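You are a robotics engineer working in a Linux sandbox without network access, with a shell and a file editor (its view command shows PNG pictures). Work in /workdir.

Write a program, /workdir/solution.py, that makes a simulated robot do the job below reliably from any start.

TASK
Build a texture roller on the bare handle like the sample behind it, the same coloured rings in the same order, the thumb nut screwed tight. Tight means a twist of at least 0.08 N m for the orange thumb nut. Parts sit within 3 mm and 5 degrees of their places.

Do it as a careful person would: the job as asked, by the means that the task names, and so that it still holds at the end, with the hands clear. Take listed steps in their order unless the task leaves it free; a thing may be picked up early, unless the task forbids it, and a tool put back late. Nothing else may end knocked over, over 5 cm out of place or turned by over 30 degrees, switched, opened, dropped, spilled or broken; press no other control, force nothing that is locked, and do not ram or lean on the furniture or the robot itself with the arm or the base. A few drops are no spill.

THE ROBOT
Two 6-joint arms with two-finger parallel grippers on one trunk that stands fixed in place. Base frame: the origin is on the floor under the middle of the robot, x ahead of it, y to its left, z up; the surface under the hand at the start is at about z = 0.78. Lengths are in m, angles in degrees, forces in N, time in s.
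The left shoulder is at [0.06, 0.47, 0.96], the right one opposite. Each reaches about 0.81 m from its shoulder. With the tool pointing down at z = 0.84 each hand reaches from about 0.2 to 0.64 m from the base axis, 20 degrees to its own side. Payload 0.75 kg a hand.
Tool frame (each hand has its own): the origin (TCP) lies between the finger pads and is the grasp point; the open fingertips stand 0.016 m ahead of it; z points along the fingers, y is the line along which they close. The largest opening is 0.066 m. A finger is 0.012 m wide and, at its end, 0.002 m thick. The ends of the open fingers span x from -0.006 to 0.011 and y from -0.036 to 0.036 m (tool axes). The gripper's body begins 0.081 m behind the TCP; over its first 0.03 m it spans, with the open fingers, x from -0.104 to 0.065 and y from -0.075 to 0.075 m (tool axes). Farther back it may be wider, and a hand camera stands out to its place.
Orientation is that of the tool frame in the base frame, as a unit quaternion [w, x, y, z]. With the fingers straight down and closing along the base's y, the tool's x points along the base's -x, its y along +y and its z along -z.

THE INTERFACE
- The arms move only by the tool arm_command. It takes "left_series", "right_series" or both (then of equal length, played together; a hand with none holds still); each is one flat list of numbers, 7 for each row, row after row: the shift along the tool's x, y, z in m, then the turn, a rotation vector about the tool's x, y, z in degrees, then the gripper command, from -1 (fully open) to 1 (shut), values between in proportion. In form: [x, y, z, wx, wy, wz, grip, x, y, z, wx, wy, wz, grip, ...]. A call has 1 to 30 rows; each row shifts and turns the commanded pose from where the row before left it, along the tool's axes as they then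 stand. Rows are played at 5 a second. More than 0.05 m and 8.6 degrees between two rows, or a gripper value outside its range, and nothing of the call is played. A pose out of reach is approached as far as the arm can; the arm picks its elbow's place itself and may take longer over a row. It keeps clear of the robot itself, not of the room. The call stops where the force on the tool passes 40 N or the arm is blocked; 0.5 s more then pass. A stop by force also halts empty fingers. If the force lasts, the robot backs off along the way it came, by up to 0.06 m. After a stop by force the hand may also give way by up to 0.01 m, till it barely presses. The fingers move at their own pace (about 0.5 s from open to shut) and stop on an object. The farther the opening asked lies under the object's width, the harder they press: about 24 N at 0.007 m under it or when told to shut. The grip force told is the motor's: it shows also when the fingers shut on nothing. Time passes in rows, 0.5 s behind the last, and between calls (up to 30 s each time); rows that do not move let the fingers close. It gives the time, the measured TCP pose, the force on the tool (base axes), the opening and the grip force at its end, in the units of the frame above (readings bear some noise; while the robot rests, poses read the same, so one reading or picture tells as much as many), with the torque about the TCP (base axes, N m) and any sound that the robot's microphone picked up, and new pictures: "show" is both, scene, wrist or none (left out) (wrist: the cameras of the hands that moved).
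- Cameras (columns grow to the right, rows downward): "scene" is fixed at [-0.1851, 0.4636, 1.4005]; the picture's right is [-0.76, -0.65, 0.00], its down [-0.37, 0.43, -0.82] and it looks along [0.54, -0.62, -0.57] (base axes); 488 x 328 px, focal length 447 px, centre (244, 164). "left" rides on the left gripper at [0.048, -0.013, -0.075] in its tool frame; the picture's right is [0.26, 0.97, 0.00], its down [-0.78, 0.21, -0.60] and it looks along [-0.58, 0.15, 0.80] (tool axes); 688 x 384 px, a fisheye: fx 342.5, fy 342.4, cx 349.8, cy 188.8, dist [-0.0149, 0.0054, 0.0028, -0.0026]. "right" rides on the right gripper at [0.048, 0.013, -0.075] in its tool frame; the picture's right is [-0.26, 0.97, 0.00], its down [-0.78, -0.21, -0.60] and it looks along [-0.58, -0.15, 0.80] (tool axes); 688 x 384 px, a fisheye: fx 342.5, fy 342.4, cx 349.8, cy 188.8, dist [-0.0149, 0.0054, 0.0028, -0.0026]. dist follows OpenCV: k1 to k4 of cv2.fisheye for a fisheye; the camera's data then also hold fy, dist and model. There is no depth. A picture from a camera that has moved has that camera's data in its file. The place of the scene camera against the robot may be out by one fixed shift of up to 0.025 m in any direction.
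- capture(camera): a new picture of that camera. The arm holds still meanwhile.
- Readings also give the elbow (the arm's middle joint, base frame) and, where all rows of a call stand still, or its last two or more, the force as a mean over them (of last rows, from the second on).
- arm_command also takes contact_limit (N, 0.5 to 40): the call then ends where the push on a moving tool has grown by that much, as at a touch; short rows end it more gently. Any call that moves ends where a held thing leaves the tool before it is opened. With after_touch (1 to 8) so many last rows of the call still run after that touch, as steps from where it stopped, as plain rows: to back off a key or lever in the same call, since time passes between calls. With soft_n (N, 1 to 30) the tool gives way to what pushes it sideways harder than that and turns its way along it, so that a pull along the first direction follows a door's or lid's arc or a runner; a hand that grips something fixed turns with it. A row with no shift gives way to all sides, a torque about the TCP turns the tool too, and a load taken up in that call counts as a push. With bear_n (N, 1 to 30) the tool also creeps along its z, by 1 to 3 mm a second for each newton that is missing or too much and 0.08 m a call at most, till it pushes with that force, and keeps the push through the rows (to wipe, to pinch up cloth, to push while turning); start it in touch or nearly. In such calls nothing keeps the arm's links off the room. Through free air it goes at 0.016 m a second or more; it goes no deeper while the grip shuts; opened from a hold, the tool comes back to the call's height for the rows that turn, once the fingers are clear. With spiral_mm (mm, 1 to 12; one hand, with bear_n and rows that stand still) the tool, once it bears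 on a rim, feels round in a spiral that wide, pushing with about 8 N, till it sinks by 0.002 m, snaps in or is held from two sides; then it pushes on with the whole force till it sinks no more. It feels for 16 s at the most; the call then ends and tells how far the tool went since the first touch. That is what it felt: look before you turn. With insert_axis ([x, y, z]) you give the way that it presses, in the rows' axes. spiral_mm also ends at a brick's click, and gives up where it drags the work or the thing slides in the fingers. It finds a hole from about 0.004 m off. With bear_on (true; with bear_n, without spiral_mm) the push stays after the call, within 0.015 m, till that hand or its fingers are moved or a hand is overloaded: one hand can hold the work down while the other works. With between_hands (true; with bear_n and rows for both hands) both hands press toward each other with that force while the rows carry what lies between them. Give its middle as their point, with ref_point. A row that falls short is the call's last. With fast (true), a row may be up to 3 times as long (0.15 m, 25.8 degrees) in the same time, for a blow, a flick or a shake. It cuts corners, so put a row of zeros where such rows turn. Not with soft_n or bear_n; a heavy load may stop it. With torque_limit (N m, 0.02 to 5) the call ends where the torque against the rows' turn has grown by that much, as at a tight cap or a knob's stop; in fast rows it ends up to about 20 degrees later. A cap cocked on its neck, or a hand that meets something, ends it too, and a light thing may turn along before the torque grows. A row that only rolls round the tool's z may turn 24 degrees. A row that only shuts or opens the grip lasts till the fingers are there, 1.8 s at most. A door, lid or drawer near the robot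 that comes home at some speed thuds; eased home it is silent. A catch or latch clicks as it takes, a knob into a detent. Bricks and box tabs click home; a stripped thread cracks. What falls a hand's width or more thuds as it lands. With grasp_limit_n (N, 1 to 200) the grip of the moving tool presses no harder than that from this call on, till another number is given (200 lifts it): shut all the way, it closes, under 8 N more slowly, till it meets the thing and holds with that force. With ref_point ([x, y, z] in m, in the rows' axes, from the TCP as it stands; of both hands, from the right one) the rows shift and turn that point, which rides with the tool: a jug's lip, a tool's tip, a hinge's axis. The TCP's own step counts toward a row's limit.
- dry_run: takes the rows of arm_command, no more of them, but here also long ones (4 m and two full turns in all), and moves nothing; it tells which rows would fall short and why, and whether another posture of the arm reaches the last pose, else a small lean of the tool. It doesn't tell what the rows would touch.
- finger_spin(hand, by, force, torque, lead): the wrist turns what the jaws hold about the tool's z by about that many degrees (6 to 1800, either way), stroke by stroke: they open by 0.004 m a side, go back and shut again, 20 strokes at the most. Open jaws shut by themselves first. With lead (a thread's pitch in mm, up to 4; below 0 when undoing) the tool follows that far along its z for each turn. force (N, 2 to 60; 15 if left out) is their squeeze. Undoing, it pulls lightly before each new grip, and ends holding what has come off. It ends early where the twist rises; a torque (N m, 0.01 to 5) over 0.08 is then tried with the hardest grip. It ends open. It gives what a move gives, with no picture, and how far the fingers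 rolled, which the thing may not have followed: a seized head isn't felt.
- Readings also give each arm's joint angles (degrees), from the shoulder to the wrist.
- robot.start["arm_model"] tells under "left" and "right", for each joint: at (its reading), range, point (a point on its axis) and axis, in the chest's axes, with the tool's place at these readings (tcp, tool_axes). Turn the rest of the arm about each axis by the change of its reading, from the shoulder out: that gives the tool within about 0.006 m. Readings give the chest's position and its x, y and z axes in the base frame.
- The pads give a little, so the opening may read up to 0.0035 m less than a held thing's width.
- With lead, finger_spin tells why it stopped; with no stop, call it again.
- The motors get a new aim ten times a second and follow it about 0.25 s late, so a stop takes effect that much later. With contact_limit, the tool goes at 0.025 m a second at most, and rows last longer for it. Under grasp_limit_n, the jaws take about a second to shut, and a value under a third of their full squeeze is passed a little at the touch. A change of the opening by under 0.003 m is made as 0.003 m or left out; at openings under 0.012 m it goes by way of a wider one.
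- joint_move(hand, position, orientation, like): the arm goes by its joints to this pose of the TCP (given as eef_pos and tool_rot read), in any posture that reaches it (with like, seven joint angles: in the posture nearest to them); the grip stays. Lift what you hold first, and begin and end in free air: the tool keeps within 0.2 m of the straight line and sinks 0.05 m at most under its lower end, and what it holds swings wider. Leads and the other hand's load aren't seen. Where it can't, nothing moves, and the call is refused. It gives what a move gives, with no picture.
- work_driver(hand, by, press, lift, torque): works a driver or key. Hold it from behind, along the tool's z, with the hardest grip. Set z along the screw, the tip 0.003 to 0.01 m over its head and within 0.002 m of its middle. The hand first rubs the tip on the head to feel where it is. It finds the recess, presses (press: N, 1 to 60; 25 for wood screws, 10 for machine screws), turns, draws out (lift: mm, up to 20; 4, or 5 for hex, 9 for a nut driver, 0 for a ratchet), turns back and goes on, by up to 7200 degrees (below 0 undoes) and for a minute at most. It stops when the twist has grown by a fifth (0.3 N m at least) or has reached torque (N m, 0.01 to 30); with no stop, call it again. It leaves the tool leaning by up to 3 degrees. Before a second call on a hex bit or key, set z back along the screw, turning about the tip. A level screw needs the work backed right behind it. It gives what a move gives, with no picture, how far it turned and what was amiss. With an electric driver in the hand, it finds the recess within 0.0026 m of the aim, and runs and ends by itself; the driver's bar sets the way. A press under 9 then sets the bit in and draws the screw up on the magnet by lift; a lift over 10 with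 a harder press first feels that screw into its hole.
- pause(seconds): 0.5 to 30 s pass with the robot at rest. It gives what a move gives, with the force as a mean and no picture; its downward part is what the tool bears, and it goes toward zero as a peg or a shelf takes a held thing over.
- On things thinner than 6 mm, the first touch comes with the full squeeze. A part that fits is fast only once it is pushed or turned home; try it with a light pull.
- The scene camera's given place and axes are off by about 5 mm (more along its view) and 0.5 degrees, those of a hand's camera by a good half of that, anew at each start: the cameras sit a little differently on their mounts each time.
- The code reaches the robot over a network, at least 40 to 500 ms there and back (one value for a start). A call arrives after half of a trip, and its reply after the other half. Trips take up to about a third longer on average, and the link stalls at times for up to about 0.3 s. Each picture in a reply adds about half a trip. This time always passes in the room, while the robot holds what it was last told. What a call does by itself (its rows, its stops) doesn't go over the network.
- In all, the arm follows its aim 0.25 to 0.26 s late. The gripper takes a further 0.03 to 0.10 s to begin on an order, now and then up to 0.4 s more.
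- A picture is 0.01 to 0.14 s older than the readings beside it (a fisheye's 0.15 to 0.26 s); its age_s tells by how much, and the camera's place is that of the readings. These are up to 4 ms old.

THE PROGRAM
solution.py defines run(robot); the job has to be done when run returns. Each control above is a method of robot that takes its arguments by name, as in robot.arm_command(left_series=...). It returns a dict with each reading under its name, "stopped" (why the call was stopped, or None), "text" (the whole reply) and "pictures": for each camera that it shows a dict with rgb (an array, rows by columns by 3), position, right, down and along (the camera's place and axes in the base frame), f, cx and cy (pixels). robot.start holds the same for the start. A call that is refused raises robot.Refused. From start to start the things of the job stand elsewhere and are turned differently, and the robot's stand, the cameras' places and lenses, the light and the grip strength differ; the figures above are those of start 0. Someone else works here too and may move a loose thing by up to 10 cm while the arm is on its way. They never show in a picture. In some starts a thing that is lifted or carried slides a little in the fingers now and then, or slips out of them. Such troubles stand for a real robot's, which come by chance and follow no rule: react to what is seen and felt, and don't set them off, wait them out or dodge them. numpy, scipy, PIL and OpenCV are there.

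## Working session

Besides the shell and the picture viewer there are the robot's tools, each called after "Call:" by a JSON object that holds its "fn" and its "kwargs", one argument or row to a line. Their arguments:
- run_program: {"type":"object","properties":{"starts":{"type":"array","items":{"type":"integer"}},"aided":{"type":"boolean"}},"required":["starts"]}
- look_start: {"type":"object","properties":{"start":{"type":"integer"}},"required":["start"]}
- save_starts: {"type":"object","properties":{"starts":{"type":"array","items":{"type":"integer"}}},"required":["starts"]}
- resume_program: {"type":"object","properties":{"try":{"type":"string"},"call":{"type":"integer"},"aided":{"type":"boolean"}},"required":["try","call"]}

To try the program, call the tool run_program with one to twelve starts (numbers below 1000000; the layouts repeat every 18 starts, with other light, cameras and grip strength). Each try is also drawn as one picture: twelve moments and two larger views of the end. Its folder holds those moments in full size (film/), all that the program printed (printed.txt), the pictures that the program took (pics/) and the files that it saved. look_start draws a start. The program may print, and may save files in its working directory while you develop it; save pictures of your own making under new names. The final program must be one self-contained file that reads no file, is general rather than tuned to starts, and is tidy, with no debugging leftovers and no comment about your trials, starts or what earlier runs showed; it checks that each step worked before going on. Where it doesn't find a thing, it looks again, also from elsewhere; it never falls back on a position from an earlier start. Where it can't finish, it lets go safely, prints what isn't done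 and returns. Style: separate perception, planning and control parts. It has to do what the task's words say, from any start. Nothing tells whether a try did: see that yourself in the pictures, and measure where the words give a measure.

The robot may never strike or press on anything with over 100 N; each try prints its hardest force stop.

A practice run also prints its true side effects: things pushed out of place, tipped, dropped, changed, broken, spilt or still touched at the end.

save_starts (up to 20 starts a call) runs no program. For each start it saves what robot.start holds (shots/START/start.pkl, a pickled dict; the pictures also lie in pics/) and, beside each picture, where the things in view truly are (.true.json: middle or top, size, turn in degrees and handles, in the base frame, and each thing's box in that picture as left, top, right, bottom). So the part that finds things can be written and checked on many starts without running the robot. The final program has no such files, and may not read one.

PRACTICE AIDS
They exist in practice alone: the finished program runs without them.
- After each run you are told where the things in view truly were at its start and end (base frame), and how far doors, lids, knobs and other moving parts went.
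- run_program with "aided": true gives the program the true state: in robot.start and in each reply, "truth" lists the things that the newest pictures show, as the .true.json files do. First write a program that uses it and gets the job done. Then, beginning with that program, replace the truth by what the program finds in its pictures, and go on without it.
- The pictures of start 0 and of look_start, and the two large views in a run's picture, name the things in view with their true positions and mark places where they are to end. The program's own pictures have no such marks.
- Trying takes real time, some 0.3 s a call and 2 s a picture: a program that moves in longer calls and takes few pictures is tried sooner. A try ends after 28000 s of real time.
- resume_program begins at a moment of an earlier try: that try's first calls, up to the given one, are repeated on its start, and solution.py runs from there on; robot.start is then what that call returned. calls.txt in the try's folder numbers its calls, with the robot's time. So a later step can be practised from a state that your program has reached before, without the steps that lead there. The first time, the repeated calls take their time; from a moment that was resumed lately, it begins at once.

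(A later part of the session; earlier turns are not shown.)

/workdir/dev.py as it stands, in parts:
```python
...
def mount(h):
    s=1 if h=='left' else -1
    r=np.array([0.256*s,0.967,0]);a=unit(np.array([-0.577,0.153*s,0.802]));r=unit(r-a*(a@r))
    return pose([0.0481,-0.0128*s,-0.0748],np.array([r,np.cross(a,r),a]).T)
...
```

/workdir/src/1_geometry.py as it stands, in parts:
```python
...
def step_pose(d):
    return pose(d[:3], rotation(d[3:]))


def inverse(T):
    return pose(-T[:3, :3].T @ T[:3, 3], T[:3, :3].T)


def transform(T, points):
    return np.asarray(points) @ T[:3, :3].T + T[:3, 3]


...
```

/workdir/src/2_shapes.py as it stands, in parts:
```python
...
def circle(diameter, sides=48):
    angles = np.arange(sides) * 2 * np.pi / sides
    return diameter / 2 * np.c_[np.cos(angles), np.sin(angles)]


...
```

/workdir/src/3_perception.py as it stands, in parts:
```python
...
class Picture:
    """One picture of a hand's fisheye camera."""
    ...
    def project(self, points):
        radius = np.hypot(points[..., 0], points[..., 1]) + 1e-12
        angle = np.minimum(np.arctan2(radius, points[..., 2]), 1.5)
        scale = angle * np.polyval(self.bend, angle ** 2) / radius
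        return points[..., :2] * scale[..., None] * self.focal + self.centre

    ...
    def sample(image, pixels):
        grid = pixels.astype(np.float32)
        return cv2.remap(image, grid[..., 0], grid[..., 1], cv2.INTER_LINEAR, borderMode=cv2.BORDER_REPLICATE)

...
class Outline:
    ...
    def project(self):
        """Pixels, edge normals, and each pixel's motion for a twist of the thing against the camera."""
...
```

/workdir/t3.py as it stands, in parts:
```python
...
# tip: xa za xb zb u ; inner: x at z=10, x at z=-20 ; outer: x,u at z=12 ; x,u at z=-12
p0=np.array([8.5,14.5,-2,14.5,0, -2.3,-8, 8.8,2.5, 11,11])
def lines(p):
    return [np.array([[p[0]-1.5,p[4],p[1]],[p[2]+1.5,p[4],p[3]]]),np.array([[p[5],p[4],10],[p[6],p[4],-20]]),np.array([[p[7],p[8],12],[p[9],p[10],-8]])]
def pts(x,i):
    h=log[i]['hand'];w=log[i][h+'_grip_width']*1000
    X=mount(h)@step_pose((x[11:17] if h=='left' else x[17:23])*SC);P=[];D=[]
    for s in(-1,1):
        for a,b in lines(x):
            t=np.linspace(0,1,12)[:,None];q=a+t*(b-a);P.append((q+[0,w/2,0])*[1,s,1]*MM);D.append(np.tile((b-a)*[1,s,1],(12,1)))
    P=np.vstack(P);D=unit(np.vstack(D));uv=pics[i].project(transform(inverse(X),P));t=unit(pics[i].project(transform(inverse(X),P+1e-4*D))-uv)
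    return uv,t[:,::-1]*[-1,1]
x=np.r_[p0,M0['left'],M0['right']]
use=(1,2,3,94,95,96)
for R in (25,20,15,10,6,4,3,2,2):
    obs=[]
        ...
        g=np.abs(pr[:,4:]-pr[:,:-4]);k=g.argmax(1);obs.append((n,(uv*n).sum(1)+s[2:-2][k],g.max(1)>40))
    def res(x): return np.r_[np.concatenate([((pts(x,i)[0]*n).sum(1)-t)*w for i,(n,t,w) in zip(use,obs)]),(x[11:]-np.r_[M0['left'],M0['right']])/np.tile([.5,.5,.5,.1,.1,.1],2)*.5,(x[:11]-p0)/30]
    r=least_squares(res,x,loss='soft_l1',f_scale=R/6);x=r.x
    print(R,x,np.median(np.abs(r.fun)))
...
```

View /workdir/v/a.png

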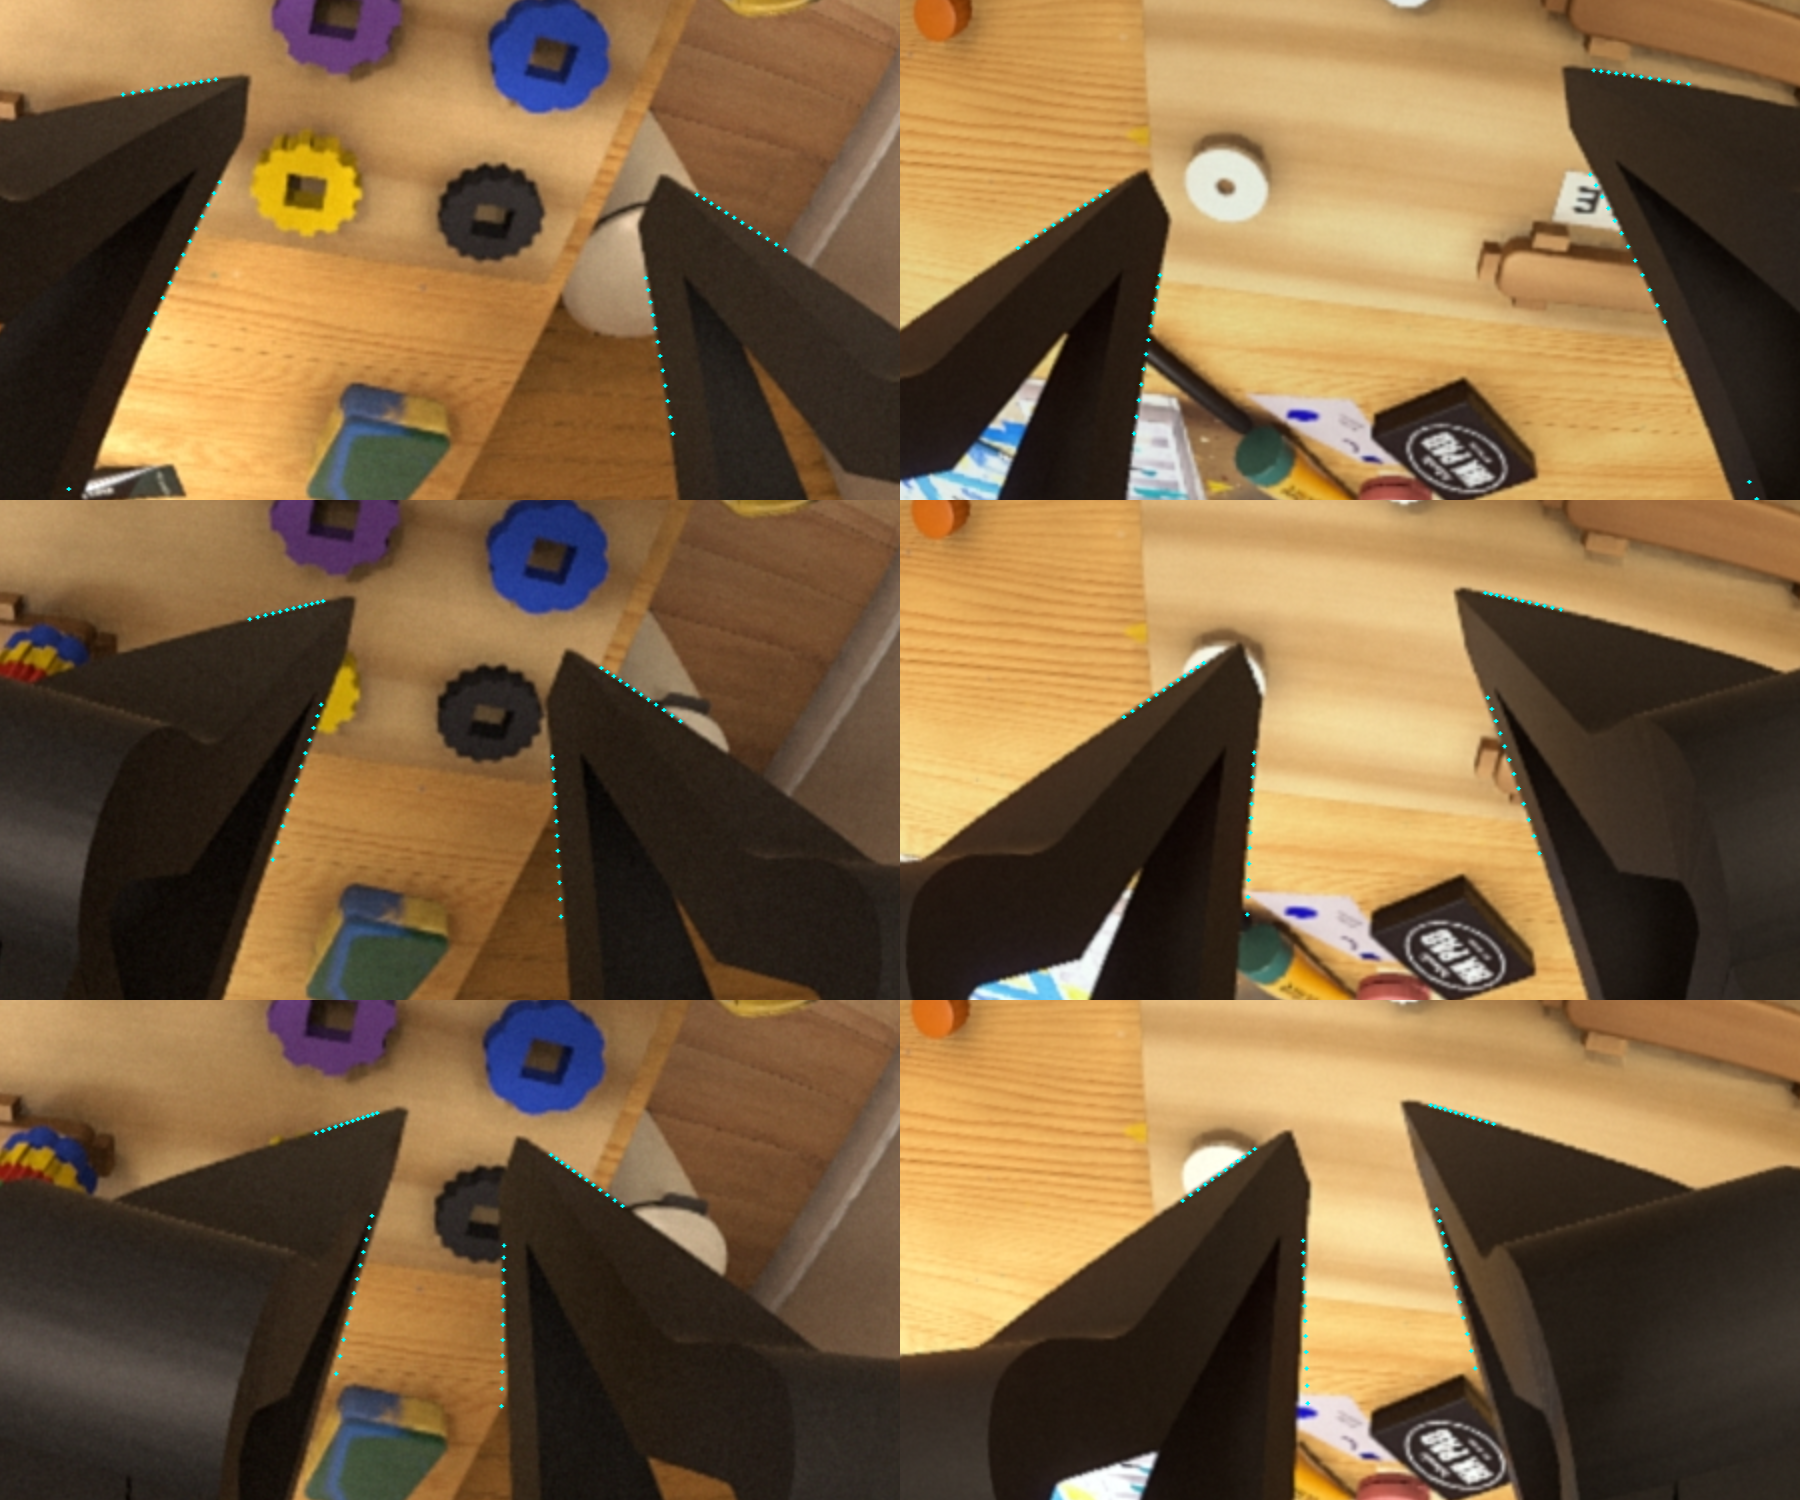

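```bash
cd /workdir && cat > t4.py <<'E'
from dev import *
from scipy.optimize import least_squares
L=pickle.load(open('runs/003_start0/log.pkl','rb'));log=L['log'];st=L['start']
M0={'left':np.r_[1.83,-1.06,-2.72,.26,.03,-.04],'right':np.r_[.47,.73,-2.79,-.02,-.08,-.06]}
SC=np.r_[[MM]*3,[DEG]*3]
ims=[]
for h,idx in(('left',(1,2,3,4)),('right',(94,95,96,97))):
    X=mount(h)@step_pose(M0[h]*SC);print(h,X[:3,3]*1000)
    for s in(-1,1):
        row=[]
        for i in idx:
            pic=Picture(log[i]['pic']);w=log[i][h+'_grip_width']
            P=np.array([[x,s*w/2*1000,16] for x in(8,4,0,-4)])*MM
            uv=pic.project(transform(inverse(X),P));c=np.round(uv.mean(0)).astype(int);r=28;k=8
            im=cv2.resize(((pic.rgb[c[1]-r:c[1]+r,c[0]-r:c[0]+r,::-1]/255)**.6*255).astype(np.uint8),None,fx=k,fy=k,interpolation=cv2.INTER_CUBIC)
            for u,v in (uv-c+r+.5)*k: cv2.circle(im,(int(u),int(v)),3,(255,255,0),-1)
            row.append(im)
        ims.append(np.hstack(row))
cv2.imwrite('v/a.png',np.vstack(ims))
E
python3 t4.py
```

```text
left [ 50.96 -11.66 -76.35]
right [ 49.02  13.53 -77.47]
```

View /workdir/v/a.png

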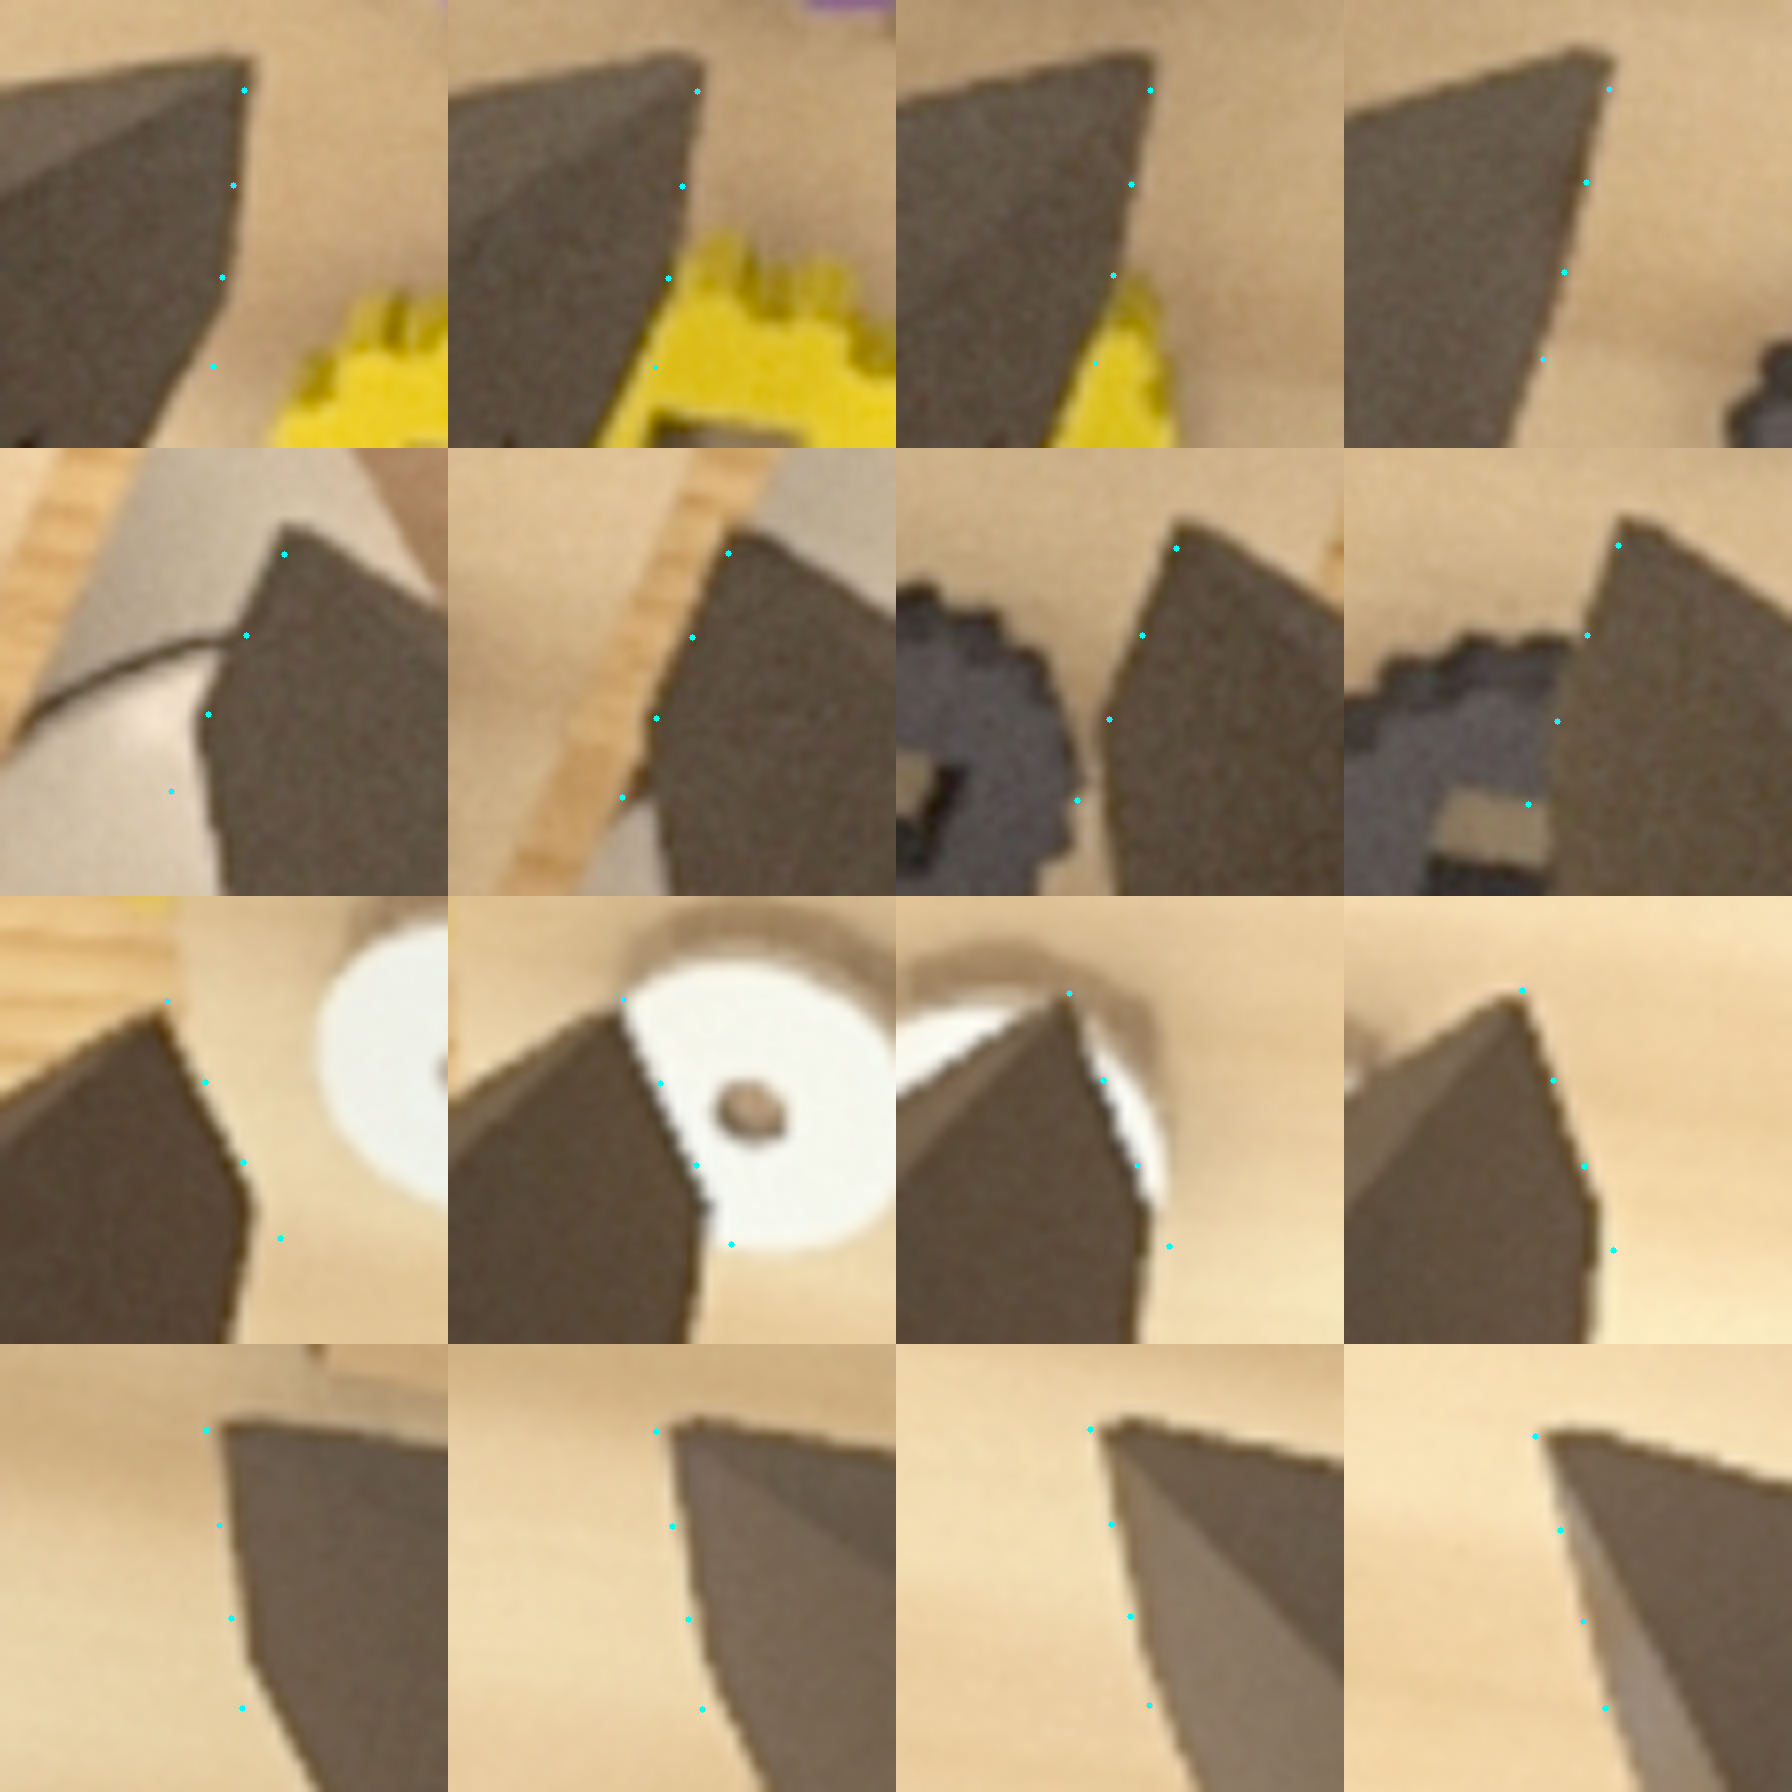

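```bash
cd /workdir && python3 - <<'E'
s=open('t3.py').read()
s=s.replace("p0=np.array([8.5,14.5,-2,14.5,0, -2.3,-8, 8.8,2.5, 11,11])","p0=np.array([8.6,16,-1.7,16,0, -3,-9, 9.2,2.8, 12.5,10.5])")
s=s.replace("for R in (25,20,15,10,6,4,3,2,2)","for R in (8,6,4,3,2,2)")
s=s.replace("(x[:11]-p0)/30]","(x[:11]-p0)/np.array([.01,.1,.01,.1,.1,3,3,3,3,3,3])]")
s=s.replace("r=least_squares(res,x,loss='soft_l1',f_scale=R/6)","r=least_squares(res,x,loss='soft_l1',f_scale=R/2)")
s=s.replace("ims=[]\n","for i,(n,t,w) in zip(use,obs): print(i,((pts(x,i)[0]*n).sum(1)-t).reshape(6,12)[:,[0,6,11]].ravel().round(1))\nims=[]\n")
open('t3.py','w').write(s)
E
python3 t3.py
```

```text
8 [ 8.6  16.03 -1.7  16.03  0.41 -3.03 -7.55  9.21  1.56 13.88  8.74  4.14  1.5  -4.59  0.46 -1.19 -0.58 -0.35  1.08 -2.53  0.07  0.15  0.74] 0.3358464759857043
6 [ 8.6  16.   -1.7  16.04  0.59 -3.28 -7.39  8.88  1.86 13.87  8.17  4.61  1.67 -5.43  0.42 -1.46 -0.5  -1.47  1.39 -3.13  0.08  0.76  0.78] 0.33790800790367825
4 [ 8.6  15.98 -1.7  16.05  0.52 -3.77 -7.48  8.62  1.81 13.45  8.48  4.34  1.69 -5.04  0.34 -1.37 -0.48 -2.2   1.81 -3.38  0.05  1.22  0.73] 0.28361914792731113
3 [ 8.6  16.   -1.7  16.03  0.48 -3.82 -7.67  8.39  2.12 13.38  8.38  4.45  1.74 -4.82  0.35 -1.45 -0.47 -2.15  1.81 -3.24  0.    1.2   0.74] 0.3102355227721887
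2 [ 8.6  16.   -1.7  16.02  0.38 -3.65 -7.59  8.58  1.8  13.31  8.92  4.36  1.47 -4.52  0.3  -1.39 -0.45 -1.53  1.61 -2.91  0.    0.87  0.66] 0.26938836768794516
2 [ 8.6  16.   -1.7  16.02  0.36 -3.46 -7.42  8.71  2.04 13.43  9.02  4.47  1.26 -4.58  0.28 -1.43 -0.46 -1.53  1.48 -2.88  0.04  0.84  0.65] 0.28398658356627493
1 [-0.3 -0.3 -0.3 -0.1  0.4 -0.1  0.1  0.2  0.1 -0.3  0.5  0.2 -0.2 -1.4 -1.4 -0.  -0.2 -0.1]
2 [-0.3 -0.3  0.9 -0.1 -0.3 -1.6 -0.1 -0.   0.4  0.3  0.3  0.   0.   0.3 -0.1 -0.3  1.6  0.4]
3 [ 0.7  1.2  0.9  0.2 -1.6  0.4 -0.3 -0.2 -0.1  0.   0.  -0.5  0.   1.6  1.7 -0.1  0.8  0.4]
94 [ 0.3 -0.5  0.3  0.3  1.5  1.5  0.  -0.  -0.1  0.2  0.4  0.4 -0.  -0.   0.5 -0.4 -0.3 -1.2]
95 [ 0.  -0.2 -0.2  0.2  0.8  0.8 -0.2 -0.  -0.8  0.2 -0.5 -1.  -0.3  0.5  1.5  0.4  0.2 -0.5]
96 [ 0.2 -0.  -0.  -0.  -0.8 -1.5  0.1 -0.5 -0.6 -1.2 -1.5 -0.7 -0.7  0.   1.6  0.6 -0.1  0.5]
```

```bash
cd /workdir && cat > t4.py <<'E'
from dev import *
L=pickle.load(open('runs/003_start0/log.pkl','rb'));log=L['log'];st=L['start']
M0={'left':np.r_[1.83,-1.06,-2.72,.26,.03,-.04],'right':np.r_[.47,.73,-2.79,-.02,-.08,-.06]}
SC=np.r_[[MM]*3,[DEG]*3]
ims=[]
for h,idx in(('left',(1,2,3,4)),('right',(94,95,96,97))):
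    X=mount(h)@step_pose(M0[h]*SC);row=[]
    for s,i in [(-1 if h=='left' else 1,idx[0])]+[(1 if h=='left' else -1,i) for i in idx[::1]]:
        pic=Picture(log[i]['pic']);w=log[i][h+'_grip_width']
        x,z=np.meshgrid(np.linspace(-20,40,361),np.linspace(-70,20,541))
        uv=pic.project(transform(inverse(X),np.dstack([x,0*x+s*w*500,z])*MM))
        im=((pic.sample(pic.rgb,uv)[...,::-1]/255)**.45*255).astype(np.uint8)
        im[::60,::4]=(255,255,0);im[::4,::60]=(255,255,0);row.append(im)
    ims.append(np.hstack(row))
cv2.imwrite('v/a.png',np.vstack(ims))
E
python3 t4.py
```

```text
(no output)
```

View /workdir/v/a.png

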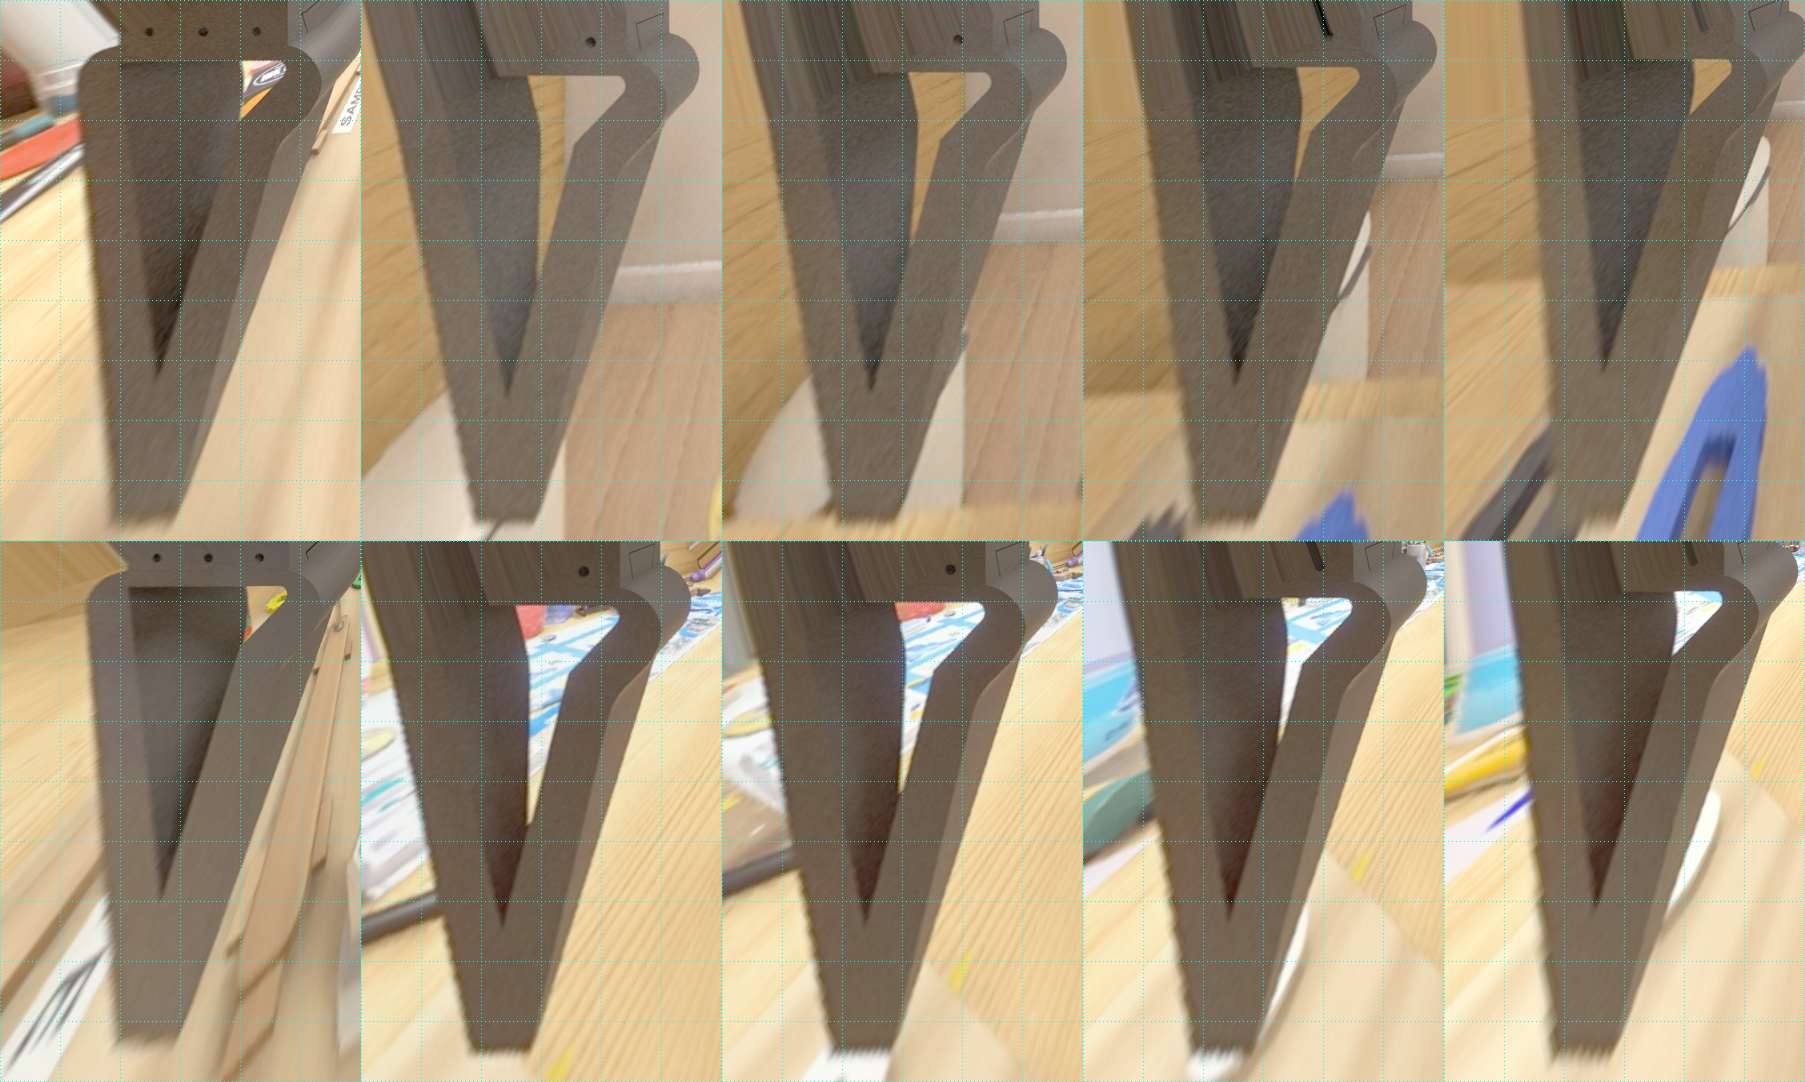

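```bash
cd /workdir && python3 - <<'E'
s=open('t3.py').read()
s=s.replace("[[p[5],p[4],10],[p[6],p[4],-20]]","[[p[5],p[23],10],[p[6],p[24],-20]]")
s=s.replace("x=np.r_[p0,M0['left'],M0['right']]","x=np.r_[p0,M0['left'],M0['right'],.3,2]").replace("(x[11:]-np.r_","(x[11:23]-np.r_")
s=s.replace("-3,-9, 9.2","-2.5,-6.5, 9.2").replace("np.array([.01,.1,.01,.1,.1,3,3,3,3,3,3])","np.array([.01,.1,.01,.1,.3,9,9,9,9,9,9])")
open('t3.py','w').write(s)
E
python3 t3.py
```

```text
8 [  8.6   16.    -1.7   16.     0.06  -3.1  -12.47   9.3    3.52  13.3   12.21   1.88  -0.09  -4.32   0.2   -0.02  -0.09   0.5   -0.17  -1.65   0.03  -0.29   0.11   0.53   3.25] 0.24678081706096577
6 [  8.6   16.    -1.7   16.     0.05  -3.25 -13.93   9.25   3.68  13.39  12.18   1.95  -0.09  -4.07   0.24  -0.07  -0.05   0.36  -0.11  -1.73   0.02  -0.22   0.18   0.56   3.47] 0.22754716170408074
4 [  8.6   15.98  -1.7   16.02  -0.09  -3.25 -14.01   9.35   3.69  13.44  12.27   1.75  -0.3   -3.65   0.24   0.04   0.01   0.29  -0.08  -1.93  -0.01  -0.17   0.16   0.44   3.44] 0.1717784773250628
3 [  8.6   15.98  -1.7   16.02  -0.09  -3.29 -13.88   9.33   3.78  13.49  12.14   1.76  -0.32  -3.64   0.23   0.04  -0.03   0.27  -0.07  -1.89   0.    -0.16   0.15   0.46   3.38] 0.21612607167043052
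2 [  8.6   15.99  -1.7   16.01  -0.08  -3.25 -13.96   9.33   3.77  13.42  12.33   1.75  -0.32  -3.68   0.23   0.04  -0.03   0.3   -0.04  -1.97   0.01  -0.18   0.15   0.46   3.43] 0.22261980023370143
2 [  8.6   15.99  -1.7   16.01  -0.09  -3.18 -13.87   9.35   3.73  13.46  12.23   1.74  -0.31  -3.65   0.24   0.05  -0.03   0.28  -0.08  -1.92  -0.01  -0.17   0.15   0.43   3.38] 0.22693568148253007
1 [-0.7 -0.2 -0.2 -0.2  0.   0.3 -0.3  0.  -0.2  0.  -1.   0.   0.2  0.2 -0.  -0.2 -0.  -0. ]
2 [ 0.  -0.2  0.3 -0.3  0.2  0.2 -0.3  0.5 -0.  -0.2  0.  -0.2 -0.2  0.3  0.  -0.2 -0.3  0.5]
3 [-0.2  0.3  0.  -0.   0.2 -0.1 -0.  -0.5 -0.  -0.5  0.   0.  -0.5  0.   0.5  0.  -0.2 -0.5]
94 [-0.2  0.   0.  -0.2  0.3  0.1  0.   0.3  0.   0.2 -0.3  0.5 -0.3  0.2 -0.5 -0.   0.2  0.2]
95 [-0.3 -0.  -0.  -0.5 -0.5  0.  -0.2  0.   0.5  0.2  0.2  0.5  0.5 -0.2  0.5 -0.  -0.2  0. ]
96 [-0.3  0.2 -0.3 -0.2  0.5 -0.3 -0.2  0.3  0.   0.2 -0.5 -0.5  0.3  0.3  0.3 -0.   0.3 -0.2]
```

```bash
cd /workdir && cat > t5.py <<'E'
from dev import *
from scipy.optimize import minimize
L=pickle.load(open('runs/003_start0/log.pkl','rb'));log=L['log'];st=L['start']
M0={'left':np.r_[1.74,-0.31,-3.65,.24,.05,-.03],'right':np.r_[.28,-.08,-1.92,-.01,-.17,.15]}
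SC=np.r_[[MM]*3,[DEG]*3]
use=(1,2,3,4,5,94,95,96,97,98)
pics={i:Picture(log[i]['pic']) for i in use}
def pieces(p):
    wedge=[(8.6,0,16),(-1.7,0,16),(8.6,2,16),(-1.7,2,16),(-24,6.2,-48),(21,28,-45),(19,6,-45)]
    a=np.arange(8)*np.pi/4
    kn=[(p[0]+p[2]*np.cos(t),u,p[1]+p[2]*np.sin(t)) for t in a for u in(p[3],p[4])]
    base=[(p[5],p[3],-55),(p[5],p[4],-55),(p[5],p[3],p[6]),(p[5],p[7],p[6]),(-24,6.2,-48),(-24,6.2,p[6])]
    return [np.array(x,float) for x in(wedge,kn,base)]
def mask(p,i):
    h=log[i]['hand'];w=log[i][h+'_grip_width']*1000;X=inverse(mount(h)@step_pose(M0[h]*SC));m=np.zeros((384,688),np.uint8)
    for s in(-1,1):
        for P in pieces(p):
            P=(P+[0,w/2,0])*[1,s,1]*MM;P=np.vstack([P,(P[:,None]+P[None]).reshape(-1,3)/2])
            cv2.fillConvexPoly(m,cv2.convexHull(np.round(pics[i].project(transform(X,P))*4).astype(np.int32)),1,shift=2)
    return m
dark={i:(cv2.GaussianBlur(pics[i].rgb,(0,0),1.5).max(2)<85) for i in use}
def cost(p): return sum(((dark[i]&(mask(p,i)==0)&pics[i].clear).sum()*2+(~dark[i]&(mask(p,i)>0)&pics[i].clear).sum()) for i in use)
p=np.array([22,-54,8,6,30,22,-80,32.])
r=minimize(cost,p,method='Nelder-Mead',options=dict(maxfev=400,initial_simplex=np.vstack([p,p+np.eye(8)*3])));p=r.x;print(p,r.fun)
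ims=[]
for i in (1,3,4,5,94,96):
    im=((pics[i].rgb[...,::-1]/255)**.6*255).astype(np.uint8).copy()
    cv2.drawContours(im,cv2.findContours(cv2.dilate(mask(p,i),np.ones((7,7))),cv2.RETR_LIST,cv2.CHAIN_APPROX_NONE)[0],-1,(255,255,0),1);ims.append(im)
cv2.imwrite('v/a.png',np.vstack([np.hstack([ims[i],ims[i+3]]) for i in range(3)]))
E
time python3 t5.py
```

```text
[ 21.01 -51.07   8.06   6.75  25.19  18.77 -70.54  29.94] 193300.0
real	0m5.562s
user	0m5.427s
sys	0m0.153s
```

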